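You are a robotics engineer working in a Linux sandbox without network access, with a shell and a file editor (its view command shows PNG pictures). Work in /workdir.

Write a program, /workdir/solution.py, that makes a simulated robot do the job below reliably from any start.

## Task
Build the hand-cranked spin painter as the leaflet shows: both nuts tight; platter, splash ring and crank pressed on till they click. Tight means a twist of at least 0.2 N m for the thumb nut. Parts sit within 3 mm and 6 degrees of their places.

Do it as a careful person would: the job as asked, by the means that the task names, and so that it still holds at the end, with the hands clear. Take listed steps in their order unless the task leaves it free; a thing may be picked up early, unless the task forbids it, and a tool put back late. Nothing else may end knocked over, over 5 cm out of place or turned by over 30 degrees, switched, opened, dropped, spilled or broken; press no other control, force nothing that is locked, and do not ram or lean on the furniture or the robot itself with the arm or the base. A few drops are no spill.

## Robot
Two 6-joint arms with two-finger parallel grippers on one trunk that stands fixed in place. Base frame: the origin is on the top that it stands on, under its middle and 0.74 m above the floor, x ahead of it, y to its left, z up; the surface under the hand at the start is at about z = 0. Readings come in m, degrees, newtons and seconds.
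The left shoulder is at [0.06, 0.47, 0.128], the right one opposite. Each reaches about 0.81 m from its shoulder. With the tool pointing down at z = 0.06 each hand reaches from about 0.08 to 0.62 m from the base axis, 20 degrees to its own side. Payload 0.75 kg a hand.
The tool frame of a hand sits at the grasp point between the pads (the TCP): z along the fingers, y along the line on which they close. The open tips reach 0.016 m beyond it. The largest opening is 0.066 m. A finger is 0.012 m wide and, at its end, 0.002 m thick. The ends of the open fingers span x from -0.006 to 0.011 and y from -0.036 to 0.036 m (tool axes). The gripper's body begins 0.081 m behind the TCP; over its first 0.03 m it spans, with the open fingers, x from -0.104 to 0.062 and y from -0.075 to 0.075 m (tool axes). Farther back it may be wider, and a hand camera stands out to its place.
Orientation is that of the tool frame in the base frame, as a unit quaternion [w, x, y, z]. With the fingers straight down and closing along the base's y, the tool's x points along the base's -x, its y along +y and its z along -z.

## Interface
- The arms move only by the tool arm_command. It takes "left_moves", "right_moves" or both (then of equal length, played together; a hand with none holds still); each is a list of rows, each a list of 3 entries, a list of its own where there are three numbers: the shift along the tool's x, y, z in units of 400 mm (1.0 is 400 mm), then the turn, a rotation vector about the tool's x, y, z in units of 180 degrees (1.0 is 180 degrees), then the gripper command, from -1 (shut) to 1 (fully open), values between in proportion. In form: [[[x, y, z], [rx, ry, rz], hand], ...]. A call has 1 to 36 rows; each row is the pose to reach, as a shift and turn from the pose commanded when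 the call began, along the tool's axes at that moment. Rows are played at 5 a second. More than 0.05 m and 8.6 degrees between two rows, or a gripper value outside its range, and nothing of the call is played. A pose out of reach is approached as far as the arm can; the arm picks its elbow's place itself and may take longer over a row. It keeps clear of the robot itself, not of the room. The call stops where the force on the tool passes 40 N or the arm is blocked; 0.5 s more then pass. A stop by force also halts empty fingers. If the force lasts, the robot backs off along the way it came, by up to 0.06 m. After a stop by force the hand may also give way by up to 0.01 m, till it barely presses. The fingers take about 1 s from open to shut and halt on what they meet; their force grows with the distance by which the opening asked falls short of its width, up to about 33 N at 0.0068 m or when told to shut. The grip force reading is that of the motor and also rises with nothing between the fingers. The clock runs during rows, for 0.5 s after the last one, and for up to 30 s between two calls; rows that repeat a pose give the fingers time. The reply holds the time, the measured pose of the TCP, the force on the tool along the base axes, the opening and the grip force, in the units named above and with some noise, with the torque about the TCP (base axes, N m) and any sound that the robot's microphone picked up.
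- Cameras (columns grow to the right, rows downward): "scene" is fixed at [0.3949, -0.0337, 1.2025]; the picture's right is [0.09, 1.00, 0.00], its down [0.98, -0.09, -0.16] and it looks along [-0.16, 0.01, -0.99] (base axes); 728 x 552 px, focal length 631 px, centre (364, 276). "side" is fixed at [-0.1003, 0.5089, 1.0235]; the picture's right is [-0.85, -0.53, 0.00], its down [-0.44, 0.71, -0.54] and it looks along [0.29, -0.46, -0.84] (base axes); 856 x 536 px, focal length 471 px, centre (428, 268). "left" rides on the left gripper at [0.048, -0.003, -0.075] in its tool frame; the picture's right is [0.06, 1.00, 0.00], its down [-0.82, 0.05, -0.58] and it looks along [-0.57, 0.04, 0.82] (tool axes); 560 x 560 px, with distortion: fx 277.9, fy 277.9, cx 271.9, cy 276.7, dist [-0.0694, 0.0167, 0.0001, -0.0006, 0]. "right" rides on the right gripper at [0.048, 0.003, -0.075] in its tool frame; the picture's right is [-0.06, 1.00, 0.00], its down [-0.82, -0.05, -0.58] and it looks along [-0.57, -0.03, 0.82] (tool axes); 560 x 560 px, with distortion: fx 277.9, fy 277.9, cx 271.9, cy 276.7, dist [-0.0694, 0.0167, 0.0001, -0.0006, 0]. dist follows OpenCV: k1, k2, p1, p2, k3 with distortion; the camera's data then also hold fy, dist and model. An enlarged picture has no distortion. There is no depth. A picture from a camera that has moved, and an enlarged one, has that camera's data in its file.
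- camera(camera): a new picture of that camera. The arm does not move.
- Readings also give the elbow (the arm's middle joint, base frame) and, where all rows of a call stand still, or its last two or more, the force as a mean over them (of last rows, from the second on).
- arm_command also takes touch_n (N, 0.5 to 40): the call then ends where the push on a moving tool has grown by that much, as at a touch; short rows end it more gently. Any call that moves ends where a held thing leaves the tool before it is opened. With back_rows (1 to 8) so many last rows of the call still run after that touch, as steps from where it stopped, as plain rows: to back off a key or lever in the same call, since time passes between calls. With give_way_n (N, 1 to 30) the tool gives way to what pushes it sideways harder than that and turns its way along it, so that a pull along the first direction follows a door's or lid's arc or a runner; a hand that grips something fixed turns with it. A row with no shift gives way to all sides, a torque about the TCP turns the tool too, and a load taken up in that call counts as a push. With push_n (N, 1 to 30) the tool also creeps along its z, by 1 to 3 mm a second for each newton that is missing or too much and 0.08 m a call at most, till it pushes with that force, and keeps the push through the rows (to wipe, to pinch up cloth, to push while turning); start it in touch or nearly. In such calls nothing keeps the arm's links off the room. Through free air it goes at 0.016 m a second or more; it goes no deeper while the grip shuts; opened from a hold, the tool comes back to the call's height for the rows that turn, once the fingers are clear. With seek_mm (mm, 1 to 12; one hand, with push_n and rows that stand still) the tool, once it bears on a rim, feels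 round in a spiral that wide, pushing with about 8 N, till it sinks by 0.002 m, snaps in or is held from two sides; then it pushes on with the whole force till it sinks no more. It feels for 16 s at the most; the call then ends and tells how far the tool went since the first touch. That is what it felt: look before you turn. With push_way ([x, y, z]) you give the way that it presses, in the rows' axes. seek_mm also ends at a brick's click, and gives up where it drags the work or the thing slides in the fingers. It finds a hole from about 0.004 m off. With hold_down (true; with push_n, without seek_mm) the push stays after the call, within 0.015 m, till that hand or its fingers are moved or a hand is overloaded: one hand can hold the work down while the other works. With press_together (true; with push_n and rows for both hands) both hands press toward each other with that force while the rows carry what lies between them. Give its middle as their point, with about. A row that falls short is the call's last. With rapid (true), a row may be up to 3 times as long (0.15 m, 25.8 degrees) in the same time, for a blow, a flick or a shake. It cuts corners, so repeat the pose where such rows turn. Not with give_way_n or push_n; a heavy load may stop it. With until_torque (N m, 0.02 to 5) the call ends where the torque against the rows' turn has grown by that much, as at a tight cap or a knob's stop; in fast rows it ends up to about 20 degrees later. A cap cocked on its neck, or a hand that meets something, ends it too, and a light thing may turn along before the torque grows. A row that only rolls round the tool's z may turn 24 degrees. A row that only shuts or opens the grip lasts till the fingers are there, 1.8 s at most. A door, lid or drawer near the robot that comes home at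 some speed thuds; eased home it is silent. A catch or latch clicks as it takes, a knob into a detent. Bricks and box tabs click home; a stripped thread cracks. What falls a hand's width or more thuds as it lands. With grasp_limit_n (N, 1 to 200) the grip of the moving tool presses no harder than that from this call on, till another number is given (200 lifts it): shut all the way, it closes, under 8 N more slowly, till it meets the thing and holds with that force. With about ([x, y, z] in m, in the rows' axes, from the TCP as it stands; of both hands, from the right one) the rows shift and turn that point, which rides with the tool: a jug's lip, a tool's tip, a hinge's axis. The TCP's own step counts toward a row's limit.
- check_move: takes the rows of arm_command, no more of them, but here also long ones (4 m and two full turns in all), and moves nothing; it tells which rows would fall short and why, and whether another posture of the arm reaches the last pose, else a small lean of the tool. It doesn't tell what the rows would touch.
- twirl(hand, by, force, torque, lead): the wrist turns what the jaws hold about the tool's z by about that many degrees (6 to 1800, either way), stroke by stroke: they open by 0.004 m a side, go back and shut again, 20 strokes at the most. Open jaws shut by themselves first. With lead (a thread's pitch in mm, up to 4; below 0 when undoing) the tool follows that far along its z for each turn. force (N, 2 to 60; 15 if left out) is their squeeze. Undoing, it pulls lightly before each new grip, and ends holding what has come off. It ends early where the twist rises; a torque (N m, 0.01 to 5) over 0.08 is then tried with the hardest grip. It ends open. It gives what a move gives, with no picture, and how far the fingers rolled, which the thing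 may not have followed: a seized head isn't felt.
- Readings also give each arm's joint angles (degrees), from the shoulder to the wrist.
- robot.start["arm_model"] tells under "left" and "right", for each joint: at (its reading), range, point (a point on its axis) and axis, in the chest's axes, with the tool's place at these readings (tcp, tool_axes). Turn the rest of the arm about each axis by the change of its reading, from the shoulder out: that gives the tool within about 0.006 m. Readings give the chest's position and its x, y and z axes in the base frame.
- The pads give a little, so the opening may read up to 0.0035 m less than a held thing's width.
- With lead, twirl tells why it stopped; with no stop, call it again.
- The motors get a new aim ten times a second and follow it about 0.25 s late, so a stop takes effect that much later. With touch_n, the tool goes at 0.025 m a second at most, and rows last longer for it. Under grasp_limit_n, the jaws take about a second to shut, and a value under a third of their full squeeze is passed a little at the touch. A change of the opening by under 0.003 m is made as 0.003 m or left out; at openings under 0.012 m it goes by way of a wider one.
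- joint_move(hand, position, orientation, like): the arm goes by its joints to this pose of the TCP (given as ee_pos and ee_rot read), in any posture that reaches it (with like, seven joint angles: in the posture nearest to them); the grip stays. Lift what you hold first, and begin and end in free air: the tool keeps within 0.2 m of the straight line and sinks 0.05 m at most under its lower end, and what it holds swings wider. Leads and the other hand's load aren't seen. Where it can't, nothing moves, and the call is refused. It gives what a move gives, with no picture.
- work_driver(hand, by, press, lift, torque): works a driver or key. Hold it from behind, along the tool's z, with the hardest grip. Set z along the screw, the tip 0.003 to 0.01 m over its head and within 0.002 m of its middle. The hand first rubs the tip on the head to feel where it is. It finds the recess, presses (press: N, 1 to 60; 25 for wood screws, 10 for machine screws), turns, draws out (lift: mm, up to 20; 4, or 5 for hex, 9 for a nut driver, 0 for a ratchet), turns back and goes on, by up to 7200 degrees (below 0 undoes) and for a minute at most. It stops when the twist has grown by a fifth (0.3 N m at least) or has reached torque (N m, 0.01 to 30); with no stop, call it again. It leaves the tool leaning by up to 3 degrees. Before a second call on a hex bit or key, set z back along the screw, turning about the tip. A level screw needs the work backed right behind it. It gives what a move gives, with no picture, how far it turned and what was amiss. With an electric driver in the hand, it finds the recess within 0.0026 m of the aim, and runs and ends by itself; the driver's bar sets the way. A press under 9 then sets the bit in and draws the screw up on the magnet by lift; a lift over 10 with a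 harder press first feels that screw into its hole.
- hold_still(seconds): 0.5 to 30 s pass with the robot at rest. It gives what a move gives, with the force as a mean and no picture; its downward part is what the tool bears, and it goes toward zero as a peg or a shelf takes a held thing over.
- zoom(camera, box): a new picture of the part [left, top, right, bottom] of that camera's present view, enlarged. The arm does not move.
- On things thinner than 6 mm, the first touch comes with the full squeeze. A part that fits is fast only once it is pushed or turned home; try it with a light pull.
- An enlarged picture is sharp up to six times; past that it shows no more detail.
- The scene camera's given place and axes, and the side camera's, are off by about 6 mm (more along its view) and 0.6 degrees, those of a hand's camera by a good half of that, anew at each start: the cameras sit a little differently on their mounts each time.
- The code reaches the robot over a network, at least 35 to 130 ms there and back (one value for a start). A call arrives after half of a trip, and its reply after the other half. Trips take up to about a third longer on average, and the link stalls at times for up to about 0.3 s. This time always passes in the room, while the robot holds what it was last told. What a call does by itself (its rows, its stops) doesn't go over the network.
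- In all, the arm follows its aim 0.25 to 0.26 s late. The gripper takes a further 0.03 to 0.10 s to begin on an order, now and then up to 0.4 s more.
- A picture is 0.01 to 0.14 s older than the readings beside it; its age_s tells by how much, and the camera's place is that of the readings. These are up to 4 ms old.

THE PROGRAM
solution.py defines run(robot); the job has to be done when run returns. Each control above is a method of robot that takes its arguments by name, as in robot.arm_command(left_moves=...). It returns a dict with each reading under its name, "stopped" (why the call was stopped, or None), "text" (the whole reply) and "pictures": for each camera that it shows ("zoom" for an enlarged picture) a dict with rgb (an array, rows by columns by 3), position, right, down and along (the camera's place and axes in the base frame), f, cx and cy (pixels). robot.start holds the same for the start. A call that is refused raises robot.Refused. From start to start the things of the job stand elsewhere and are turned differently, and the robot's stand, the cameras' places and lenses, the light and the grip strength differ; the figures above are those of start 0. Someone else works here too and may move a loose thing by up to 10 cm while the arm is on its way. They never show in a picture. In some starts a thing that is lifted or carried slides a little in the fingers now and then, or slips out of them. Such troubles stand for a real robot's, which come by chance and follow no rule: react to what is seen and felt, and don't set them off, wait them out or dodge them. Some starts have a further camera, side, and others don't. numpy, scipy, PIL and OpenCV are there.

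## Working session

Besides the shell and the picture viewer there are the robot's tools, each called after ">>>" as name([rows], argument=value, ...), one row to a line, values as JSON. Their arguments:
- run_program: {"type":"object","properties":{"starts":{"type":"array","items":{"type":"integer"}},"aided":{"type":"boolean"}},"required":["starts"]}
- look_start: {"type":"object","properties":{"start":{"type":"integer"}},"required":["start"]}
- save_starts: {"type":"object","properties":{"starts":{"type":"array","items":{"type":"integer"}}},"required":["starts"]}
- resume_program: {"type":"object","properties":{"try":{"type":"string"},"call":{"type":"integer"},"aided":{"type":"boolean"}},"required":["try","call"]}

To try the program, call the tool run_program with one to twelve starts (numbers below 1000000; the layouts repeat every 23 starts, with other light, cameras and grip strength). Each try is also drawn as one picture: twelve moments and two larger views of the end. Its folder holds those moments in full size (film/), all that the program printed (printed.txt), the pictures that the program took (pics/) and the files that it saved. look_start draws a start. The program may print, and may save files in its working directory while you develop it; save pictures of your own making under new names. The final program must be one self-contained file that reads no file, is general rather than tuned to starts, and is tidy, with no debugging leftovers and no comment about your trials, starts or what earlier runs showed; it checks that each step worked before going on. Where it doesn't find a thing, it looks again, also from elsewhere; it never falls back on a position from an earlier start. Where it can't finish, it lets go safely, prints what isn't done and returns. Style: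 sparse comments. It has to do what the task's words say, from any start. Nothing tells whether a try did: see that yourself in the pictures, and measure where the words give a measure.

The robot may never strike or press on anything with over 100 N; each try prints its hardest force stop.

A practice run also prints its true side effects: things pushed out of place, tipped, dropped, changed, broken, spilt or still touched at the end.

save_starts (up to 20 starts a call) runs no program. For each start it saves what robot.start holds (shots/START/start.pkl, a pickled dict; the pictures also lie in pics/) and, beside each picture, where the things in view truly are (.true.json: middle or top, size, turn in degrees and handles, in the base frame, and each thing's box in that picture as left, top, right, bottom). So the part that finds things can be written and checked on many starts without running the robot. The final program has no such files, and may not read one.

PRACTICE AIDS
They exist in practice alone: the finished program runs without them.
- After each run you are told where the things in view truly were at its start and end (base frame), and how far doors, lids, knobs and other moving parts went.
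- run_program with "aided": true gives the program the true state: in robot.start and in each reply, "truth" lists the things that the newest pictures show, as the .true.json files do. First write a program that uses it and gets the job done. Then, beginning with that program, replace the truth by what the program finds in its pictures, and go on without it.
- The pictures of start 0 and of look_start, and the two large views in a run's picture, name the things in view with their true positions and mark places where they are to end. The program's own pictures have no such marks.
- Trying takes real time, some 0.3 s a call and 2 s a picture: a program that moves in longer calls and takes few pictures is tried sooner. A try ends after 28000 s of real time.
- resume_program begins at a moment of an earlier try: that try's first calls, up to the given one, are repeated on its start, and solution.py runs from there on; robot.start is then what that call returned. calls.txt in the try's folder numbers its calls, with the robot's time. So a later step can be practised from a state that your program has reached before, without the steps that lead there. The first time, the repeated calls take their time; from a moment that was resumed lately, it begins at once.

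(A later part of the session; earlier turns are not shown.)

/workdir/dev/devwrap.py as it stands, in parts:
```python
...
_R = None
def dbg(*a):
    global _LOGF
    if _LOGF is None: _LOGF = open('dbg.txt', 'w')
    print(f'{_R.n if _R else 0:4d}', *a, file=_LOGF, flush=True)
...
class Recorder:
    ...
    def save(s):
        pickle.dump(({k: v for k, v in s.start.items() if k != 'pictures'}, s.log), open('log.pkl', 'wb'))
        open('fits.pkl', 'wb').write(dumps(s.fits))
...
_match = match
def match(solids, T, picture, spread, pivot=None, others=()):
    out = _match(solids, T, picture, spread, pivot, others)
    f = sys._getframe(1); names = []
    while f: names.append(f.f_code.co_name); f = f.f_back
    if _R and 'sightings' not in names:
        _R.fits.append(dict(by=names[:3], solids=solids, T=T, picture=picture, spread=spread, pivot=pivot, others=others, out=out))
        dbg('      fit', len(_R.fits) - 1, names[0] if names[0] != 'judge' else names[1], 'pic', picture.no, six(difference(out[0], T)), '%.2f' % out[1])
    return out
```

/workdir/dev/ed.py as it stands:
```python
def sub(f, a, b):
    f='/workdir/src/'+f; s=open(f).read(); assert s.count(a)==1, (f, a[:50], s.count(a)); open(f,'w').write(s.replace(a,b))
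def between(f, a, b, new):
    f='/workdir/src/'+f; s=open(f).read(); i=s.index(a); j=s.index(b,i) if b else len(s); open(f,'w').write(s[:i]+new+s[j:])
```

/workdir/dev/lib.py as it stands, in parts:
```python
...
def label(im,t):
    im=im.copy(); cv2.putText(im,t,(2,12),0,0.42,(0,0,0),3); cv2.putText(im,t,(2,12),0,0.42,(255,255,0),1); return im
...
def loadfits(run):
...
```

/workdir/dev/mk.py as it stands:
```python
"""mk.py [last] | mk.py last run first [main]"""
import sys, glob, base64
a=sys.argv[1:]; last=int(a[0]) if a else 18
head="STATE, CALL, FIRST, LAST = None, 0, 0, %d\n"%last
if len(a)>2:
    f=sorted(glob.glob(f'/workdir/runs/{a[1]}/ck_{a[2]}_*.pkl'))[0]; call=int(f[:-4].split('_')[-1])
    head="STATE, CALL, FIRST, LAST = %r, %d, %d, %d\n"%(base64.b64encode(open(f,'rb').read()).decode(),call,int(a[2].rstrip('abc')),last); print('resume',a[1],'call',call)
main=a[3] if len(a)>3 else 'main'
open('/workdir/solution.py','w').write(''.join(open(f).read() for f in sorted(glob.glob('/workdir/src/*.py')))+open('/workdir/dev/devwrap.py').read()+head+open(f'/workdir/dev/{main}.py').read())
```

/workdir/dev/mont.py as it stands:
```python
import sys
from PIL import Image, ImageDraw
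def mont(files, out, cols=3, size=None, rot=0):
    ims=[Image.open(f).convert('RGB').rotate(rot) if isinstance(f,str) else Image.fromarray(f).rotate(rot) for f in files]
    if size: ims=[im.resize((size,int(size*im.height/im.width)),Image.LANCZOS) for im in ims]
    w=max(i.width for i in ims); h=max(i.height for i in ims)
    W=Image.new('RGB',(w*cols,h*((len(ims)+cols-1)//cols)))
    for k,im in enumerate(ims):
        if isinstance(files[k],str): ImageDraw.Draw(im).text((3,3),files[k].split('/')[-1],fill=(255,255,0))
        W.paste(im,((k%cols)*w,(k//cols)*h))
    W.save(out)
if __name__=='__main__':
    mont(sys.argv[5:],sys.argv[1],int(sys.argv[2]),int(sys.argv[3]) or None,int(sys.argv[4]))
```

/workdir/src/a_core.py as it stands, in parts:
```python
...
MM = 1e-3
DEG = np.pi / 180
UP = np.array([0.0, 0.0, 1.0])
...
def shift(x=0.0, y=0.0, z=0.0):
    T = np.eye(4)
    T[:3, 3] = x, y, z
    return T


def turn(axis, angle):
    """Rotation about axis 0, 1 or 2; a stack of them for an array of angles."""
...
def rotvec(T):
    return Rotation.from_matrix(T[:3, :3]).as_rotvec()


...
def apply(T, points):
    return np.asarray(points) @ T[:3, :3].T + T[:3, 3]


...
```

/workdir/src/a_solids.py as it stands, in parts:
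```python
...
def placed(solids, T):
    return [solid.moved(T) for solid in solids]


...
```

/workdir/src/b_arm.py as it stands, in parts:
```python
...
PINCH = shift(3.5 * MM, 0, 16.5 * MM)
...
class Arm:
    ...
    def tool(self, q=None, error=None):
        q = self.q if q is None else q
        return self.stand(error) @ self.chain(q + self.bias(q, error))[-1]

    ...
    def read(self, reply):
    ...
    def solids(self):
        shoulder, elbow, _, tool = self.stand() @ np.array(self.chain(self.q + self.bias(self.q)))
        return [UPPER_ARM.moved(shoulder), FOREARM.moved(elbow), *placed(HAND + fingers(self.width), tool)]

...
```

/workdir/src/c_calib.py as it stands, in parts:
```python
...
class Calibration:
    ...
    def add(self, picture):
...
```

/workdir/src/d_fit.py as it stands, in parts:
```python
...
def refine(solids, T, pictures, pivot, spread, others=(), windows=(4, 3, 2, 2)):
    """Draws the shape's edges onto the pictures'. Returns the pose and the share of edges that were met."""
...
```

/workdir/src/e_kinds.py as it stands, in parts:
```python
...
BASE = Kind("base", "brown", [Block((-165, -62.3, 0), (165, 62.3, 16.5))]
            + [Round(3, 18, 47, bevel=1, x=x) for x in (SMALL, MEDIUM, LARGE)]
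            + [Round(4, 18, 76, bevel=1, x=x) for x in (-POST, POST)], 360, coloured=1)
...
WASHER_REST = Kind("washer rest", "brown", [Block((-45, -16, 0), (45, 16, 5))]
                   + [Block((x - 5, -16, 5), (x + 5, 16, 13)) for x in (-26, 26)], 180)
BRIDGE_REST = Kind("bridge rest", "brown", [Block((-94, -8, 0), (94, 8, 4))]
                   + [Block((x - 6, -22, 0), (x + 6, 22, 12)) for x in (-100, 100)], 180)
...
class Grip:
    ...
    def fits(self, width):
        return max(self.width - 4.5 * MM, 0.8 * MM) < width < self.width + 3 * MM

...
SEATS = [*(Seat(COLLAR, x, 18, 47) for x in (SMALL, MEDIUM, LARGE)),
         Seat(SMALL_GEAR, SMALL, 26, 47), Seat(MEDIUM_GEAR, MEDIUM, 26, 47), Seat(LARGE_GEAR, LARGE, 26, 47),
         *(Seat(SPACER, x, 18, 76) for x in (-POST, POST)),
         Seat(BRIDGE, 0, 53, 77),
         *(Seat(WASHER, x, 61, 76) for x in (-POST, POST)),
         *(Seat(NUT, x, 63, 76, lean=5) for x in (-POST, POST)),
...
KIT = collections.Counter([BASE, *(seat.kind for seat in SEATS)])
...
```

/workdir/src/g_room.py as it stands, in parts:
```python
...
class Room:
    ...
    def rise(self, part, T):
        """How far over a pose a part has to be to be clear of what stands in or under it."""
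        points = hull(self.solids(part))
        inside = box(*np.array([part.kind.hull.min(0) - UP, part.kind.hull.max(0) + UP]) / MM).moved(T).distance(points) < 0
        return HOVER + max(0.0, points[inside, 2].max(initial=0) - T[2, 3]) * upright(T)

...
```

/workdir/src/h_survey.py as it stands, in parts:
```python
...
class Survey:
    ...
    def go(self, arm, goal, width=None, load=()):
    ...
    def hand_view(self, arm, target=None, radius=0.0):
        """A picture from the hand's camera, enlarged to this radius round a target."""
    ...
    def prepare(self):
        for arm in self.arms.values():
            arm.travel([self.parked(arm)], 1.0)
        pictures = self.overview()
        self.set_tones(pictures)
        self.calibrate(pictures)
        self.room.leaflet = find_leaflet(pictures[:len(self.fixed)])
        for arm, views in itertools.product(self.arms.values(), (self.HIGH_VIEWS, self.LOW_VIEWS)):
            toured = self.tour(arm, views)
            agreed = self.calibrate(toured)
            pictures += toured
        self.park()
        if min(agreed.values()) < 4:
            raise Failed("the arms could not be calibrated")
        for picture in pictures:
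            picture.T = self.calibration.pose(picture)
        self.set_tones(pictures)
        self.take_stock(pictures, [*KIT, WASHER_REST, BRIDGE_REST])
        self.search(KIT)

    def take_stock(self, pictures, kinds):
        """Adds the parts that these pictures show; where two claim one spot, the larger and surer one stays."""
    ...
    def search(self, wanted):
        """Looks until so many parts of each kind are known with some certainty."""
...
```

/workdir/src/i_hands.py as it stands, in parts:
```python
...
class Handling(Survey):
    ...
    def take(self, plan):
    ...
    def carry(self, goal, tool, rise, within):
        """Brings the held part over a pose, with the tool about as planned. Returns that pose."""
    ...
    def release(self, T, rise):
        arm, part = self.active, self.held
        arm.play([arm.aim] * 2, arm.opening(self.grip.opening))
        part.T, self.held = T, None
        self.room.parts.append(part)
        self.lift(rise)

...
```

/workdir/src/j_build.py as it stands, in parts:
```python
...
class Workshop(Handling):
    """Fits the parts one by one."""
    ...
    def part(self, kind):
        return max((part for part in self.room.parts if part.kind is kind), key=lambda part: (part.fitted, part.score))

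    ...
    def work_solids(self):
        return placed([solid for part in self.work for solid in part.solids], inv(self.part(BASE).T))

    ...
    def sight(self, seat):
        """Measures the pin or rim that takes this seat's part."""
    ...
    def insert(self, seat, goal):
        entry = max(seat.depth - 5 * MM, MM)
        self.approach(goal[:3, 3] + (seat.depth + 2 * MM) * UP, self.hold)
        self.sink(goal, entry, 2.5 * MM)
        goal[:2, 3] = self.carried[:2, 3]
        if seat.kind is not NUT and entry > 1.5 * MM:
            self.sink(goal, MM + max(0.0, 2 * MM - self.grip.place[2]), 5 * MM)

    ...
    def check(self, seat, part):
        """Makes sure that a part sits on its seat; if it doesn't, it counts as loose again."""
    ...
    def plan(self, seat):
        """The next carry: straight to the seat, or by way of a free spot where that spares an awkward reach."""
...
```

```bash
cd /workdir/dev; grep "fit " ../runs/026_start0/dbg.txt | awk '$1>=1050 && $1<=1083' | cut -c1-90;  grep "fit " ../runs/026_start5/dbg.txt | awk '$1>=780 && $1<=960' | cut -c1-90 | grep -v feel; cat > w1.py <<'E'
from lib import *
A=loadfits('026_start0'); ims=[]
for i in (79,110):
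    p=A[i]['picture']; ims.append(label(cv2.resize(p.rgb,(520,520)),str(i)))
ids=[i for i,f in enumerate(A) if f['picture'].call in (1063,1079,1081)]
seen=set()
for i in ids:
    p=A[i]['picture']
    if p.call in seen: continue
    seen.add(p.call); ims.append(label(cv2.resize(p.rgb,(520,520)),'%d call %d'%(i,p.call)))
p=[f for f in A if f['picture'].call==1050][0]['picture']; ims.append(cv2.resize(p.rgb,(520,520)))
mont(ims,'/workdir/v/f.png',3)
E
python w1.py
```

```text
1050       fit 328 sight pic 338 (0.32 0.49 0.00 | 0.00 0.00 -0.00) 0.62
1052       fit 329 inspect pic 339 (0.09 4.66 0.00 | 0.00 0.00 0.00) 0.79
1061       fit 330 feel pic 340 (-0.66 -0.53 0.17 | 0.14 -0.21 -0.01) 0.80
1063       fit 331 feel pic 341 (0.01 0.02 -0.02 | 0.07 -0.00 0.00) 0.86
1079       fit 332 feel pic 342 (0.09 -0.80 -1.25 | -0.24 -0.44 -0.10) 0.15
1079       fit 333 feel pic 342 (0.81 1.02 -4.42 | 0.40 -0.26 -0.03) 0.13
1079       fit 334 feel pic 342 (-0.10 -0.50 -6.78 | -18.61 5.33 -0.11) 0.17
1081       fit 335 feel pic 343 (0.79 -1.03 -1.79 | -0.39 0.19 0.01) 0.16
1081       fit 336 feel pic 343 (1.64 5.61 -3.68 | -8.67 1.29 -0.28) 0.16
1081       fit 337 feel pic 343 (1.87 7.13 -8.46 | -24.62 6.75 -0.10) 0.19
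1083       fit 338 feel pic 344 (1.77 0.49 -0.62 | 0.63 -0.02 -0.11) 0.13
1083       fit 339 feel pic 344 (-2.97 0.45 1.29 | 2.09 7.72 0.08) 0.14
1083       fit 340 feel pic 344 (-9.09 3.63 -9.80 | -6.89 -24.52 -0.27) 0.19
 780       fit 193 track pic 246 (-0.12 0.26 0.00 | 0.00 0.00 -0.01) 0.69
 781       fit 194 check pic 247 (0.47 0.18 0.51 | 0.00 0.00 -0.00) 0.69
 784       fit 195 track pic 248 (0.38 -0.15 0.00 | 0.00 0.00 -0.04) 0.58
 785       fit 196 sight pic 249 (-0.12 -0.09 0.00 | 0.00 0.00 -0.00) 0.58
 787       fit 197 inspect pic 250 (0.08 -0.23 0.00 | 0.00 0.00 -0.92) 0.70
 829       fit 206 find_work pic 259 (0.01 0.49 0.00 | 0.00 0.00 -0.04) 0.72
 829       fit 207 find_work pic 259 (1.87 -4.29 0.00 | 0.00 0.00 -1.35) 0.12
 829       fit 208 find_work pic 259 (-0.12 -0.08 0.00 | 0.00 0.00 4.72) 0.12
 829       fit 209 find_work pic 259 (5.36 0.52 0.00 | 0.00 0.00 2.29) 0.13
 829       fit 210 find_work pic 259 (1.96 4.17 0.00 | 0.00 0.00 2.34) 0.14
 829       fit 211 find_work pic 259 (0.97 -1.99 0.00 | 0.00 0.00 -0.48) 0.10
 829       fit 212 find_work pic 259 (-5.22 0.72 0.00 | 0.00 0.00 3.83) 0.14
 829       fit 213 find_work pic 259 (-10.72 0.15 0.00 | 0.00 0.00 0.45) 0.29
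 829       fit 214 find_work pic 259 (5.46 0.49 0.00 | 0.00 0.00 4.95) 0.72
 829       fit 215 find_work pic 259 (0.01 0.49 0.00 | 0.00 0.00 -0.04) 0.72
 829       fit 216 find_work pic 259 (-5.44 0.40 0.00 | 0.00 0.00 -5.03) 0.72
 829       fit 217 find_work pic 259 (0.24 2.47 0.00 | 0.00 0.00 0.73) 0.19
 829       fit 218 find_work pic 259 (-1.31 2.84 0.00 | 0.00 0.00 0.05) 0.19
 829       fit 219 find_work pic 259 (-3.18 4.28 0.00 | 0.00 0.00 -1.00) 0.21
 829       fit 220 find_work pic 259 (0.26 0.11 0.00 | 0.00 0.00 -2.52) 0.20
 829       fit 221 find_work pic 259 (1.40 5.11 0.00 | 0.00 0.00 1.29) 0.15
 829       fit 222 find_work pic 259 (3.26 9.32 0.00 | 0.00 0.00 2.62) 0.18
 829       fit 223 find_work pic 259 (-1.44 3.64 0.00 | 0.00 0.00 -1.87) 0.18
 845       fit 224 track pic 274 (-0.19 -0.34 0.00 | 0.00 0.00 -0.04) 0.78
 846       fit 225 sight pic 275 (-0.00 0.13 0.00 | 0.00 0.00 0.00) 0.62
 848       fit 226 inspect pic 276 (0.21 0.08 0.00 | 0.00 0.00 -4.78) 0.72
 888       fit 235 find_work pic 285 (0.19 0.15 0.00 | 0.00 0.00 0.05) 0.72
 888       fit 236 find_work pic 285 (7.20 -7.85 0.00 | 0.00 0.00 -1.80) 0.14
 888       fit 237 find_work pic 285 (2.78 1.14 0.00 | 0.00 0.00 -0.10) 0.14
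 888       fit 238 find_work pic 285 (5.85 -2.88 0.00 | 0.00 0.00 -4.42) 0.16
 888       fit 239 find_work pic 285 (-9.26 6.50 0.00 | 0.00 0.00 -0.82) 0.12
 888       fit 240 find_work pic 285 (-7.88 -1.09 0.00 | 0.00 0.00 -0.53) 0.12
 888       fit 241 find_work pic 285 (4.03 0.68 0.00 | 0.00 0.00 3.09) 0.20
 888       fit 242 find_work pic 285 (-10.27 5.32 0.00 | 0.00 0.00 0.43) 0.28
 888       fit 243 find_work pic 285 (5.64 0.15 0.00 | 0.00 0.00 5.04) 0.72
 888       fit 244 find_work pic 285 (0.19 0.15 0.00 | 0.00 0.00 0.05) 0.72
 888       fit 245 find_work pic 285 (11.10 0.15 0.00 | 0.00 0.00 -4.95) 0.72
 888       fit 246 find_work pic 285 (-4.71 0.27 0.00 | 0.00 0.00 -3.46) 0.23
 888       fit 247 find_work pic 285 (-2.34 2.34 0.00 | 0.00 0.00 -1.00) 0.20
 888       fit 248 find_work pic 285 (-1.63 4.46 0.00 | 0.00 0.00 -0.86) 0.10
 888       fit 249 find_work pic 285 (2.80 -2.36 0.00 | 0.00 0.00 -3.14) 0.15
 888       fit 250 find_work pic 285 (1.42 -6.65 0.00 | 0.00 0.00 3.85) 0.12
 888       fit 251 find_work pic 285 (1.81 1.07 0.00 | 0.00 0.00 -0.78) 0.12
 888       fit 252 find_work pic 285 (-1.47 3.62 0.00 | 0.00 0.00 -2.22) 0.19
 904       fit 253 track pic 300 (0.22 -0.09 0.00 | 0.00 0.00 0.05) 0.65
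 905       fit 254 sight pic 301 (0.08 -0.08 0.00 | 0.00 0.00 -0.00) 0.46
 907       fit 255 inspect pic 302 (0.30 -0.09 0.00 | 0.00 0.00 -1.35) 0.67
 938       fit 259 regrip pic 306 (0.10 0.09 0.26 | 0.00 0.00 0.45) 0.36
 941       fit 260 find_work pic 307 (-0.39 0.56 0.00 | 0.00 0.00 -0.04) 0.71
 941       fit 261 find_work pic 307 (6.60 -5.28 0.00 | 0.00 0.00 -2.60) 0.15
 941       fit 262 find_work pic 307 (1.66 1.18 0.00 | 0.00 0.00 -0.32) 0.14
 941       fit 263 find_work pic 307 (1.53 5.54 0.00 | 0.00 0.00 -1.48) 0.12
 941       fit 264 find_work pic 307 (-1.01 2.74 0.00 | 0.00 0.00 1.40) 0.11
 941       fit 265 find_work pic 307 (-0.14 3.40 0.00 | 0.00 0.00 -1.07) 0.19
 941       fit 266 find_work pic 307 (1.66 0.40 0.00 | 0.00 0.00 2.24) 0.20
 941       fit 267 find_work pic 307 (4.06 0.18 0.00 | 0.00 0.00 3.89) 0.25
 941       fit 268 find_work pic 307 (5.07 0.56 0.00 | 0.00 0.00 4.95) 0.71
 941       fit 269 find_work pic 307 (-0.39 0.56 0.00 | 0.00 0.00 -0.04) 0.71
 941       fit 270 find_work pic 307 (10.51 0.56 0.00 | 0.00 0.00 -5.02) 0.71
 941       fit 271 find_work pic 307 (0.63 1.06 0.00 | 0.00 0.00 -3.27) 0.22
 941       fit 272 find_work pic 307 (-3.94 1.99 0.00 | 0.00 0.00 -1.81) 0.21
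 941       fit 273 find_work pic 307 (-5.66 -9.07 0.00 | 0.00 0.00 -2.85) 0.13
 941       fit 274 find_work pic 307 (1.16 -2.46 0.00 | 0.00 0.00 1.62) 0.13
 941       fit 275 find_work pic 307 (0.42 -6.69 0.00 | 0.00 0.00 3.83) 0.12
 941       fit 276 find_work pic 307 (2.18 -4.34 0.00 | 0.00 0.00 2.54) 0.12
 941       fit 277 find_work pic 307 (-1.73 -1.69 0.00 | 0.00 0.00 -2.34) 0.18
 957       fit 278 track pic 322 (0.26 -0.09 0.00 | 0.00 0.00 0.12) 0.62
 958       fit 279 sight pic 323 (0.02 -0.03 0.00 | 0.00 0.00 -0.00) 0.28
```

View /workdir/v/f.png

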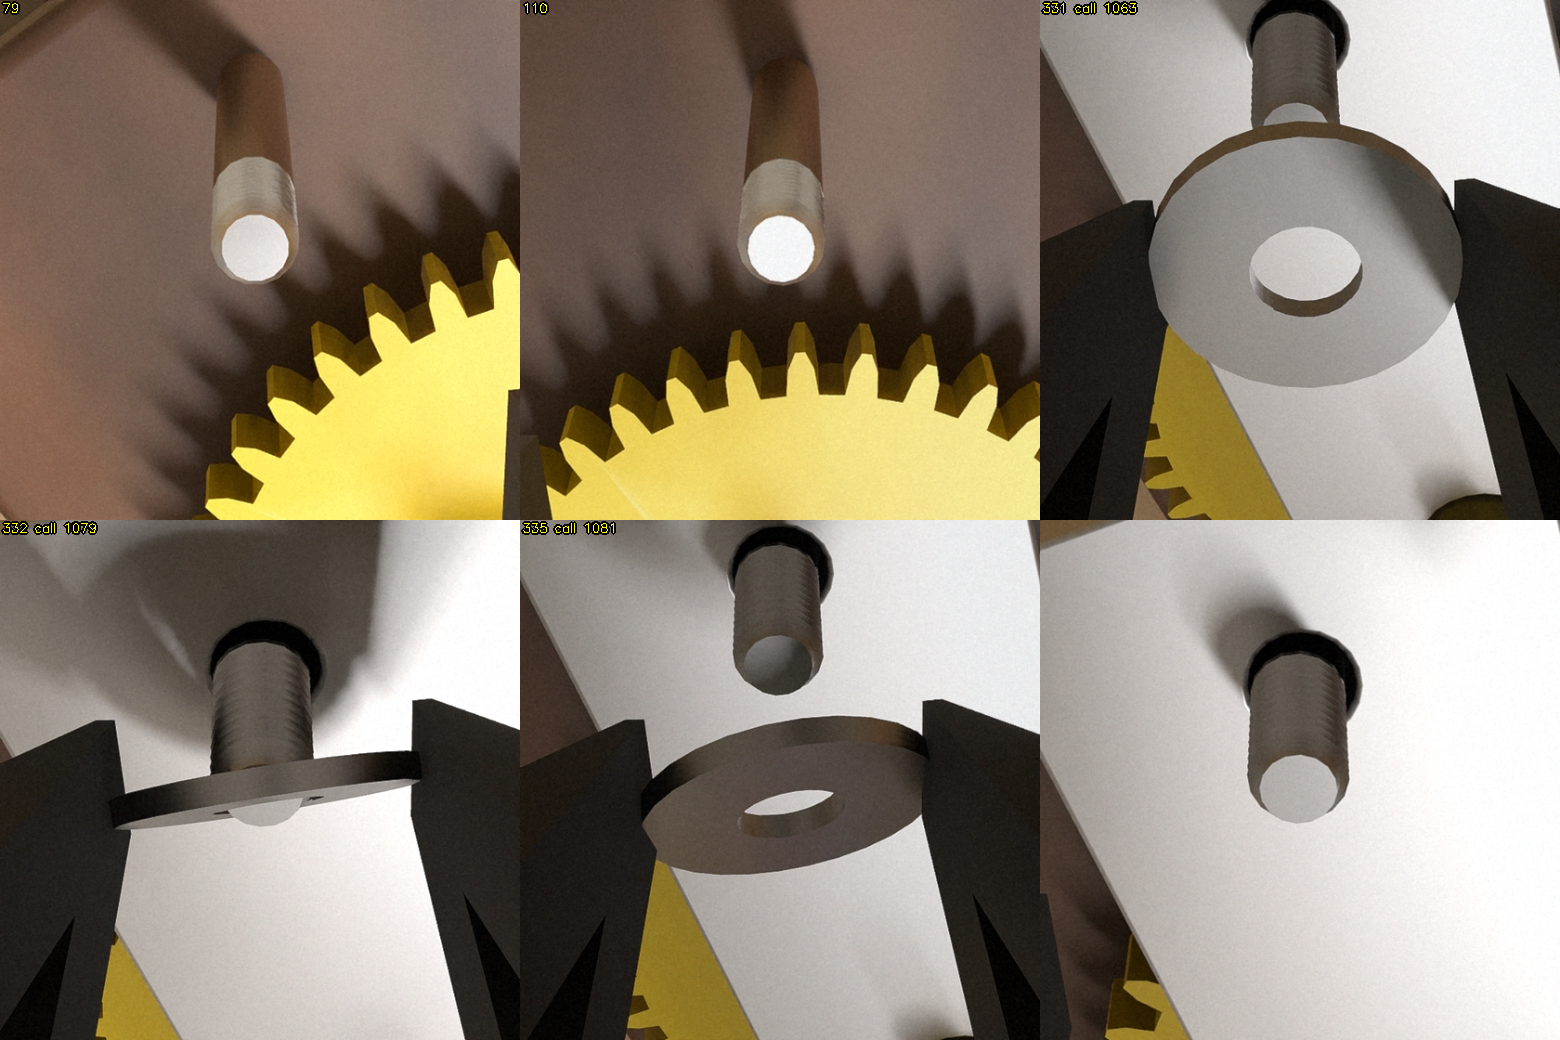

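```bash
cd /workdir/dev; cat > w2.py <<'E'
import re,sys,numpy as np
np.set_printoptions(precision=1,suppress=True,linewidth=200)
run=sys.argv[1]
import glob
for d in sorted(glob.glob(f'/workdir/runs/{run}_start*')):
    try: L=open(d+'/dbg.txt').read().split('\n')
    except: continue
    print(d.split('/')[-1]); cur=None
    for l in L:
        m=re.search(r'plan (.*?) \[.* direct (\w+) .*\] \[(.*)\]',l)
        if m: cur=dict(k=m[1],side=m[2],q=np.array(m[3].split(),float),sunk=[],ap=None,w=0,feel=[])
        if not cur: continue
        m=re.search(r'approach \[(.*?)\]',l)
        if m and not cur['sunk']: cur['ap']=np.array(m[1].split(),float)
        if 'wiggled' in l: cur['w']+=1
        m=re.search(r'sunk ([\d.]+) \((\S+) (\S+) (\S+) \| (\S+) (\S+) (\S+)\) (\S+)',l)
        if m: cur['sunk'].append(np.array(m.groups(),float))
        if (' check ' in l and 'fit' not in l or 'TROUBLE' in l) and cur['sunk']:
            S=cur['sunk']; ent=[s for s in S if s[0]==S[0][0]]; rest=[s for s in S if s[0]!=S[0][0]]
            a=np.radians(cur['q'][0]); R=np.array([[np.cos(a),np.sin(a)],[-np.sin(a),np.cos(a)]])
            fin=ent[-1][1:3]+(rest[-1][1:3] if rest else 0)
            print('  %-12s %s J1 %4d J3 %3d J5 %3d J6 %4d'%(cur['k'][:12],cur['side'][0],*cur['q'][[0,2,4,5]]),'first',R@ent[0][1:3],'caught' if len(ent)>1 else '      ','entry',R@ent[-1][1:3],'final',R@fin,'X' if 'TROUBLE' in l else '')
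            cur=None
E
python w2.py 026 | grep -v "bridge"
```

```text
026_start0
  axle collar  r J1   71 J3  51 J5  72 J6   -2 first [ 0.6 -0.8] caught entry [-2.6 -0.6] final [-2.6 -0.8] 
  axle collar  r J1   74 J3  57 J5  79 J6  -86 first [0.3 0.1] caught entry [-0.5 -1.9] final [-0.4 -2. ] 
  axle collar  l J1  -67 J3  54 J5  80 J6  -67 first [0.3 0. ]        entry [0.3 0. ] final [0.6 0.1] 
  small gear   r J1   71 J3  50 J5  74 J6   -2 first [-1.5 -0.6]        entry [-1.5 -0.6] final [-2.9 -0.5] 
  medium gear  r J1   70 J3  53 J5  83 J6  -10 first [ 0.9 -0.7]        entry [ 0.9 -0.7] final [ 1.2 -0.5] 
  large gear   r J1   67 J3  82 J5  70 J6  -21 first [-0.6 -0.7]        entry [-0.6 -0.7] final [-0.4 -0.7] 
  long spacer  l J1  -55 J3 131 J5  30 J6   29 first [0.3 0.3] caught entry [-1.   1.1] final [-0.8  0.8] 
  long spacer  r J1   62 J3 102 J5  62 J6    4 first [-0.5  0.3] caught entry [-0.6 -0.2] final [-1.1 -0.6] X
  long spacer  r J1   63 J3 102 J5  62 J6  -25 first [0.4 0.4] caught entry [-1.5 -0.2] final [-1.9 -0.4] 
  washer       l J1  -65 J3  99 J5  78 J6   21 first [-0.4  0.2]        entry [-0.4  0.2] final [-0.7  1.1] 
026_start1
  axle collar  r J1   65 J3  57 J5  57 J6   -6 first [ 0.  -0.4]        entry [ 0.  -0.4] final [-0.3 -0.7] 
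  axle collar  r J1   64 J3  59 J5  67 J6   -6 first [-0.1 -0.7]        entry [-0.1 -0.7] final [-0.2 -0.5] 
  axle collar  r J1   61 J3  58 J5  88 J6    6 first [0.1 0.1]        entry [0.1 0.1] final [0.3 0. ] 
  small gear   r J1   65 J3  55 J5  60 J6   -6 first [ 0.2 -0.2]        entry [ 0.2 -0.2] final [ 0.3 -0.1] 
026_start10
  axle collar  r J1   78 J3  52 J5  79 J6  -53 first [ 0.3 -0. ]        entry [ 0.3 -0. ] final [-0.5  0. ] 
  axle collar  l J1  -73 J3  86 J5  65 J6    3 first [-0.2 -0.7]        entry [-0.2 -0.7] final [-0.2 -0.4] 
  axle collar  r J1   74 J3  86 J5  73 J6    4 first [ 0.7 -0.7]        entry [ 0.7 -0.7] final [ 0.8 -0.8] 
  small gear   r J1   78 J3  52 J5  81 J6  -53 first [0.2 0.1]        entry [0.2 0.1] final [-0.1 -0. ] 
  medium gear  r J1   77 J3  71 J5  72 J6   28 first [ 0.  -0.2]        entry [ 0.  -0.2] final [ 0.3 -0.3] 
  large gear   r J1   74 J3  95 J5  62 J6   15 first [ 0.4 -0.2]        entry [ 0.4 -0.2] final [ 1.1 -0.5] 
  long spacer  l J1  -67 J3 116 J5  57 J6   -5 first [0.5 0.2]        entry [0.5 0.2] final [-0.3  0. ] X
  long spacer  l J1  -67 J3 116 J5  57 J6   25 first [-0.3 -0.2]        entry [-0.3 -0.2] final [-0.7 -0.5] X
  long spacer  l J1  -67 J3 116 J5  57 J6  -35 first [0.4 0.1]        entry [0.4 0.1] final [-0.2  0.1] 
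  long spacer  r J1   71 J3 114 J5  56 J6    1 first [-0.2  0.2]        entry [-0.2  0.2] final [-0.   0.2] 
  washer       l J1  -66 J3 122 J5  49 J6   13 first [-0. -1.]        entry [-0. -1.] final [-0.3 -1. ] 
026_start11
  axle collar  l J1  -62 J3  85 J5  65 J6   -6 first [-0.3 -0. ]        entry [-0.3 -0. ] final [-0.3  0.2] 
  axle collar  r J1   64 J3  61 J5  75 J6   -2 first [-0.2  0.7]        entry [-0.2  0.7] final [0.1 0.8] 
  axle collar  r J1   59 J3  85 J5  64 J6   -7 first [-0.4  0.2]        entry [-0.4  0.2] final [-0.5  0.3] 
  small gear   r J1   77 J3  65 J5  66 J6  -98 first [-0.3  0.3] caught entry [-6.  2.] final [-6.  2.] 
  medium gear  r J1   64 J3  61 J5  77 J6  -25 first [-0.5  0.7]        entry [-0.5  0.7] final [-0.4  0.7] 
026_start2
  axle collar  r J1   66 J3  45 J5  75 J6    8 first [-0.7 -0.1]        entry [-0.7 -0.1] final [-0.9 -0.2] 
  axle collar  r J1   64 J3  49 J5  84 J6  -68 first [-0.  -0.8]        entry [-0.  -0.8] final [-0.  -0.9] 
  axle collar  r J1   60 J3  78 J5  71 J6    2 first [-0.  -0.1]        entry [-0.  -0.1] final [-0.2 -0.1] 
  small gear   r J1   66 J3  43 J5  79 J6    8 first [ 0.  -0.7]        entry [ 0.  -0.7] final [-0.3 -0.9] 
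  medium gear  r J1   64 J3  46 J5  87 J6  -58 first [-0.3 -0.8]        entry [-0.3 -0.8] final [-2.9 -0.6] 
  large gear   r J1   60 J3  77 J5  73 J6  -11 first [-0.3 -0.4]        entry [-0.3 -0.4] final [-0.4 -0.1] 
  long spacer  l J1  -54 J3 107 J5  60 J6    4 first [-0.3  0.2]        entry [-0.3  0.2] final [0.4 0.8] 
  long spacer  r J1   54 J3  97 J5  65 J6   -4 first [0.3 0.3]        entry [0.3 0.3] final [ 0.2 -0.2] 
026_start3
  axle collar  r J1   68 J3  53 J5  78 J6  -37 first [-0.3 -0.7]        entry [-0.3 -0.7] final [-0.2 -0.5] 
  axle collar  l J1  -62 J3  55 J5  83 J6  -51 first [0.8 1.1] caught entry [-0.6 -0.8] final [-0.3 -0.7] 
  axle collar  r J1   60 J3  81 J5  76 J6    1 first [-0.2 -0.2]        entry [-0.2 -0.2] final [ 0.  -0.3] 
  small gear   r J1   68 J3  51 J5  82 J6  -52 first [-0.  -0.5]        entry [-0.  -0.5] final [ 0.3 -0.4] 
  medium gear  r J1   65 J3  68 J5  74 J6   12 first [0.1 0.1]        entry [0.1 0.1] final [0.1 0.4] 
  large gear   r J1   60 J3  90 J5  64 J6   -4 first [ 0.3 -0.1]        entry [ 0.3 -0.1] final [ 0.2 -0.2] 
  long spacer  l J1  -59 J3 101 J5  60 J6   -4 first [ 0.3 -0. ]        entry [ 0.3 -0. ] final [ 1.  -0.2] 
  long spacer  r J1   53 J3 107 J5  58 J6   -7 first [-0.3  0.1]        entry [-0.3  0.1] final [-0.3 -0.5] 
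  washer       r J1   72 J3  47 J5  64 J6   13 first [-0.9  0.6]        entry [-0.9  0.6] final [-0.9  0.6] 
026_start4
  axle collar  r J1   70 J3  54 J5  69 J6    5 first [-0.2 -0.2]        entry [-0.2 -0.2] final [-0.1 -0.3] 
  axle collar  r J1   67 J3  56 J5  78 J6   18 first [-0.5 -0.5]        entry [-0.5 -0.5] final [ 0.  -0.5] 
  axle collar  r J1   63 J3  83 J5  66 J6   -1 first [-0.2 -0.8]        entry [-0.2 -0.8] final [-0.2 -0.4] 
  small gear   l J1  -62 J3  88 J5  69 J6  -34 first [-0.4 -0.1]        entry [-0.4 -0.1] final [-0.4 -0.2] 
  medium gear  r J1   68 J3  54 J5  81 J6  -35 first [0.3 0.2] caught entry [-0.6 -1.1] final [-0.7 -1.1] 
  large gear   r J1   63 J3  82 J5  69 J6   23 first [1.5 0.3] caught entry [-1.1 -0.1] final [-1.1 -0.4] 
026_start5
  axle collar  r J1   61 J3  75 J5  70 J6    0 first [-0.4  0.5] caught entry [-1.5 -0.3] final [-1.7  0. ] 
  axle collar  r J1   58 J3  88 J5  65 J6   -3 first [1.2 1.3] caught entry [-0.6 -0.4] final [-0.6  0.1] 
  axle collar  r J1   52 J3  96 J5  71 J6    5 first [-0.2  0.4] caught entry [-0.7 -0.3] final [-1.  -0.1] 
  small gear   r J1   61 J3  73 J5  73 J6   15 first [1.5 0.9] caught entry [-2.1  0.2] final [-2.   0.4] 
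  medium gear  r J1   59 J3  86 J5  68 J6  -27 first [-0.3 -0.4]        entry [-0.3 -0.4] final [ 1.  -0.5] 
  large gear   r J1   52 J3 104 J5  61 J6  -10 first [-0.3  0.5]        entry [-0.3  0.5] final [-0.8 -0.3] 
  long spacer  l J1  -60 J3  82 J5  70 J6   -2 first [-0.5  0. ]        entry [-0.5  0. ] final [-1.2  0.4] 
  long spacer  r J1   44 J3 117 J5  57 J6  -18 first [-0.4  0.1]        entry [-0.4  0.1] final [-1.1 -0.3] X
  long spacer  r J1   45 J3 117 J5  57 J6  -47 first [ 0.5 -0.3] caught entry [-1.3 -1. ] final [-0.7 -1. ] 
  washer       r J1   66 J3  73 J5  54 J6    6 first [-0.6 -0.2] caught entry [-1.9 -0.3] final [-1.9  0. ] 
  washer       r J1   49 J3 111 J5  69 J6  -40 first [-0.5 -0.1]        entry [-0.5 -0.1] final [-0.5 -0.4] 
  thumb nut    l J1  -61 J3  80 J5  74 J6   27 first [ 1.2 -0.6] caught entry [-0.  -0.6] final [-0.  -0.6] X
  thumb nut    l J1  -61 J3  80 J5  74 J6 -123 first [-0.3  0.5] caught entry [-1.1  0.8] final [-1.1  0.8] X
  thumb nut    l J1  -61 J3  80 J5  74 J6  -93 first [-0.2 -0.8]        entry [-0.2 -0.8] final [-0.2 -0.8] X
026_start6
  axle collar  r J1   67 J3  57 J5  68 J6   -5 first [0.3 0.1] caught entry [-2.5  0.7] final [-2.3  0.9] 
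  axle collar  r J1   66 J3  59 J5  77 J6   -6 first [-0.5  0.7]        entry [-0.5  0.7] final [-0.4  0.8] 
  axle collar  r J1   62 J3  60 J5  95 J6    4 first [-2.8 -0.7] caught entry [-7.2 -0.5] final [-7.2 -0.5] X
```

```bash
cd /workdir/dev; python - <<'E'
s=open('devwrap.py').read()
s=s.replace("_R.fits.append(dict(by=names[:3], solids=solids, T=T, picture=picture,","bare = copy.copy(picture); bare.rgb = None; bare.__dict__.pop('tones', None)\n        if 'find_work' in names: return out\n        _R.fits.append(dict(by=names[:3], solids=solids, T=T, picture=bare,")
open('devwrap.py','w').write(s)
from ed import *
sub('h_survey.py','''        self.take_stock(pictures, [*KIT, WASHER_REST, BRIDGE_REST])
''','''        self.calibration.views.clear()
        self.take_stock(pictures, [*KIT, WASHER_REST, BRIDGE_REST])
''')
sub('c_calib.py','/ 650)','/ 600)')
E
cat > x3.py <<'E'

def probe(ws, seat, tag):
    arm = ws.active; pic = ws.hand_view(arm); B = ws.part(BASE).T; g = ws.goal(seat)
    oth = ws.room.solids(*ws.work) + (placed(ws.held.kind.solids, ws.carried) if ws.held else [])
    T, s = _match(ws.work_solids(), B, pic, [3 * MM, 3 * MM, 0, 0, 0, 1 * DEG], shift(*g[:3, 3]), oth)
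    T6, s6 = refine(ws.work_solids(), T, [pic], shift(*g[:3, 3] + seat.depth * UP), np.array([3 * MM, 3 * MM, 3 * MM, 1.5 * DEG, 1.5 * DEG, DEG]), oth)
    R = turn(2, -arm.q[0])[:3, :3]; m = g[:3, 3] + seat.depth * UP
    d = lambda T: R @ (apply(T @ inv(B), m) - m) / MM
    here = R @ ((ws.carried if ws.held else arm.tool() @ PINCH)[:3, 3] - m) / MM
    dbg('PROBE %-8s' % tag, 'at', here, 'base', d(T)[:2], '%.2f' % s, '6dof', d(T6), R @ rotvec(T6 @ inv(B)) / DEG, '%.2f' % s6, 'q', arm.q[:5] / DEG, 'F', R @ arm.force)

def run(robot):
    robot = Recorder(robot); t = time.time(); k = -1
    try:
        ws = Workshop(robot); ws.prepare(); ws.part(BASE).fitted = True
        for k in range(2):
            seat = SEATS[k]; plan = ws.plan(seat); arm = plan.arm; part = plan.part
            ws.go(arm, plan.place.hover, plan.grip.opening); ws.sight(seat); probe(ws, seat, 'sight')
            if k == 0:
                p0 = (arm.tool() @ PINCH)[:3, 3]; R = turn(2, arm.q[0])[:3, :3]
                for name, d in (('out', (6, 0, 0)), ('in', (0, 0, 0)), ('in', (-6, 0, 0)), ('out', (0, 0, 0)), ('left', (0, 6, 0)), ('right', (0, 0, 0)), ('right', (0, -6, 0)), ('left', (0, 0, 0)), ('up', (0, 0, 10)), ('down', (0, 0, 0)), ('down', (0, 0, -12)), ('up', (0, 0, 0))):
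                    arm.glide(p0 + R @ np.array(d) * MM, PINCH); probe(ws, seat, name)
            ws.take(plan); rise = ws.room.rise(part, ws.goal(seat))
            goal = ws.carry(ws.goal(seat), plan.place.tool, rise, 1.2 * DEG); probe(ws, seat, 'carried')
            glide = arm.glide
            def g2(*a): glide(*a); probe(ws, seat, 'glide')
            arm.glide = g2
            wig = ws.wiggle
            def w2(*a): wig(*a); probe(ws, seat, 'wiggle')
            ws.wiggle = w2
            ws.insert(seat, goal); del arm.glide, ws.wiggle
            ws.release(goal, rise); probe(ws, seat, 'released'); ws.check(seat, part)
    except Exception:
        dbg(traceback.format_exc()); print(k, traceback.format_exc()[-80:])
    finally:
        robot.save()
E
sed -i 's/^main=a\[3\] if len(a)>3 else .main./import os; main=os.environ.get("M","main")/' mk.py; M=x3 python mk.py
```

```text
(no output)
```

>>> run_program(starts=[0,5,6])

```text
start 0: the program ran to its end; ended at 172 s after 173 calls; force stops 0; side effects: spin collar0 is still touched; picture: runs/027_start0/film.png
truly, at the start (base frame, m): spinner base middle [0.251, 0.03, 0.038], turned -91.0 degrees; axle collar middle [0.311, -0.302, 0.004], turned -151.0 degrees; axle collar middle [0.07, -0.038, 0.004], turned 64.0 degrees; axle collar middle [0.166, -0.306, 0.004], turned 166.0 degrees; large gear middle [0.402, -0.424, 0.026], turned -46.0 degrees; medium gear middle [0.0, -0.155, 0.013], turned 2.0 degrees; small gear middle [0.18, -0.247, 0.03], turned 178.0 degrees; bridge plate middle [0.36, 0.02, 0.02], turned -90.0 degrees; long spacer middle [0.109, -0.153, 0.018], turned 59.0 degrees; washer middle [0.425, -0.066, 0.014], turned -85.0 degrees; long spacer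 middle [0.285, -0.439, 0.018], turned 59.0 degrees; washer middle [0.43, -0.118, 0.014], turned -85.0 degrees; splash tub middle [0.283, 0.274, 0.028], turned -90.0 degrees; small blank canvas middle [0.057, 0.279, 0.009], turned -160.0 degrees; thumb nut middle [0.426, -0.181, 0.007], turned 162.0 degrees; thumb nut middle [0.438, 0.118, 0.007], turned 62.0 degrees
truly, at the end (base frame, m): spinner base middle [0.252, 0.032, 0.038], turned -91.0 degrees; axle collar middle [0.253, 0.091, 0.022], turned -106.0 degrees; axle collar middle [0.07, -0.038, 0.004], turned 64.0 degrees; axle collar middle [0.166, -0.306, 0.004], turned 166.0 degrees; large gear middle [0.402, -0.424, 0.026], turned -46.0 degrees; medium gear middle [0.0, -0.155, 0.013], turned 2.0 degrees; small gear middle [0.18, -0.247, 0.03], turned 178.0 degrees; bridge plate middle [0.36, 0.02, 0.02], turned -90.0 degrees; long spacer middle [0.109, -0.153, 0.018], turned 59.0 degrees; washer middle [0.425, -0.066, 0.014], turned -85.0 degrees; long spacer middle [0.285, -0.439, 0.018], turned 59.0 degrees; washer middle [0.43, -0.118, 0.014], turned -85.0 degrees; splash tub middle [0.283, 0.274, 0.028], turned -90.0 degrees; small blank canvas middle [0.057, 0.279, 0.009], turned -160.0 degrees; thumb nut middle [0.426, -0.181, 0.007], turned 162.0 degrees; thumb nut middle [0.438, 0.118, 0.007], turned 62.0 degrees
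0  in the fingers")
<run_path>.Failed: the axle collar is not seen in the fingers

start 5: the program ran to its end; ended at 187 s after 199 calls; force stops 0; side effects: none; picture: runs/027_start5/film.png
truly, at the start (base frame, m): spinner base middle [0.297, -0.089, 0.038], turned -89.0 degrees; axle collar middle [0.496, -0.288, 0.004], turned 1.0 degrees; axle collar middle [0.37, -0.518, 0.004], turned 38.0 degrees; axle collar middle [0.294, -0.48, 0.004], turned 55.0 degrees; large gear middle [0.573, -0.395, 0.026], turned 167.0 degrees; medium gear middle [0.433, -0.36, 0.013], turned 2.0 degrees; small gear middle [0.222, -0.383, 0.03], turned -179.0 degrees; bridge plate middle [0.425, -0.079, 0.02], turned -90.0 degrees; long spacer middle [0.315, -0.303, 0.018], turned -36.0 degrees; washer middle [0.494, -0.172, 0.014], turned -86.0 degrees; long spacer middle [0.169, -0.004, 0.018], turned 155.0 degrees; washer middle [0.498, -0.224, 0.014], turned -86.0 degrees; splash tub middle [0.274, 0.212, 0.028], turned -77.0 degrees; small blank canvas middle [0.06, 0.097, 0.009], turned 172.0 degrees; thumb nut middle [0.487, -0.013, 0.007], turned 151.0 degrees; thumb nut middle [0.384, 0.141, 0.007], turned 98.0 degrees
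truly, at the end (base frame, m): spinner base middle [0.297, -0.089, 0.038], turned -89.0 degrees; axle collar middle [0.496, -0.288, 0.004], turned 1.0 degrees; axle collar middle [0.349, -0.574, 0.004], turned 38.0 degrees; axle collar middle [0.296, -0.03, 0.022], turned 117.0 degrees; large gear middle [0.573, -0.395, 0.026], turned 167.0 degrees; medium gear middle [0.433, -0.36, 0.013], turned 2.0 degrees; small gear middle [0.222, -0.383, 0.03], turned -179.0 degrees; bridge plate middle [0.425, -0.079, 0.02], turned -90.0 degrees; long spacer middle [0.315, -0.303, 0.018], turned -36.0 degrees; washer middle [0.494, -0.172, 0.014], turned -86.0 degrees; long spacer middle [0.169, -0.004, 0.018], turned 155.0 degrees; washer middle [0.498, -0.224, 0.014], turned -86.0 degrees; splash tub middle [0.274, 0.212, 0.028], turned -77.0 degrees; small blank canvas middle [0.06, 0.097, 0.009], turned 172.0 degrees; thumb nut middle [0.487, -0.013, 0.007], turned 151.0 degrees; thumb nut middle [0.384, 0.141, 0.007], turned 98.0 degrees
1 d been seen")
<run_path>.Failed: the axle collar was not where it had been seen

start 6: the program ran to its end; ended at 241 s after 266 calls; force stops 0; side effects: none; picture: runs/027_start6/film.png
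truly, at the start (base frame, m): spinner base middle [0.282, 0.009, 0.038], turned -92.0 degrees; axle collar middle [0.039, -0.33, 0.004], turned 96.0 degrees; axle collar middle [0.273, -0.247, 0.004], turned 27.0 degrees; axle collar middle [0.521, -0.466, 0.004], turned -157.0 degrees; large gear middle [0.587, -0.304, 0.026], turned 134.0 degrees; medium gear middle [0.404, -0.393, 0.013], turned 0.0 degrees; small gear middle [0.178, -0.202, 0.03], turned -93.0 degrees; bridge plate middle [0.418, 0.033, 0.02], turned -90.0 degrees; long spacer middle [0.318, -0.224, 0.018], turned -164.0 degrees; washer middle [0.488, -0.113, 0.014], turned -79.0 degrees; long spacer middle [0.309, -0.298, 0.018], turned -129.0 degrees; washer middle [0.498, -0.164, 0.014], turned -79.0 degrees; splash tub middle [0.212, 0.284, 0.028], turned -107.0 degrees; small blank canvas middle [0.343, 0.493, 0.009], turned -29.0 degrees; thumb nut middle [0.106, 0.05, 0.007], turned -9.0 degrees; thumb nut middle [0.5, 0.121, 0.007], turned 31.0 degrees
truly, at the end (base frame, m): spinner base middle [0.282, 0.009, 0.038], turned -92.0 degrees; axle collar middle [0.039, -0.33, 0.004], turned 96.0 degrees; axle collar middle [0.282, 0.022, 0.022], turned 54.0 degrees; axle collar middle [0.284, 0.068, 0.022], turned -83.0 degrees; large gear middle [0.587, -0.304, 0.026], turned 134.0 degrees; medium gear middle [0.404, -0.393, 0.013], turned 0.0 degrees; small gear middle [0.178, -0.202, 0.03], turned -93.0 degrees; bridge plate middle [0.418, 0.033, 0.02], turned -90.0 degrees; long spacer middle [0.318, -0.224, 0.018], turned -164.0 degrees; washer middle [0.488, -0.113, 0.014], turned -79.0 degrees; long spacer middle [0.309, -0.298, 0.018], turned -129.0 degrees; washer middle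 [0.498, -0.164, 0.014], turned -79.0 degrees; splash tub middle [0.212, 0.284, 0.028], turned -107.0 degrees; small blank canvas middle [0.343, 0.493, 0.009], turned -29.0 degrees; thumb nut middle [0.106, 0.05, 0.007], turned -9.0 degrees; thumb nut middle [0.5, 0.121, 0.007], turned 31.0 degrees
```

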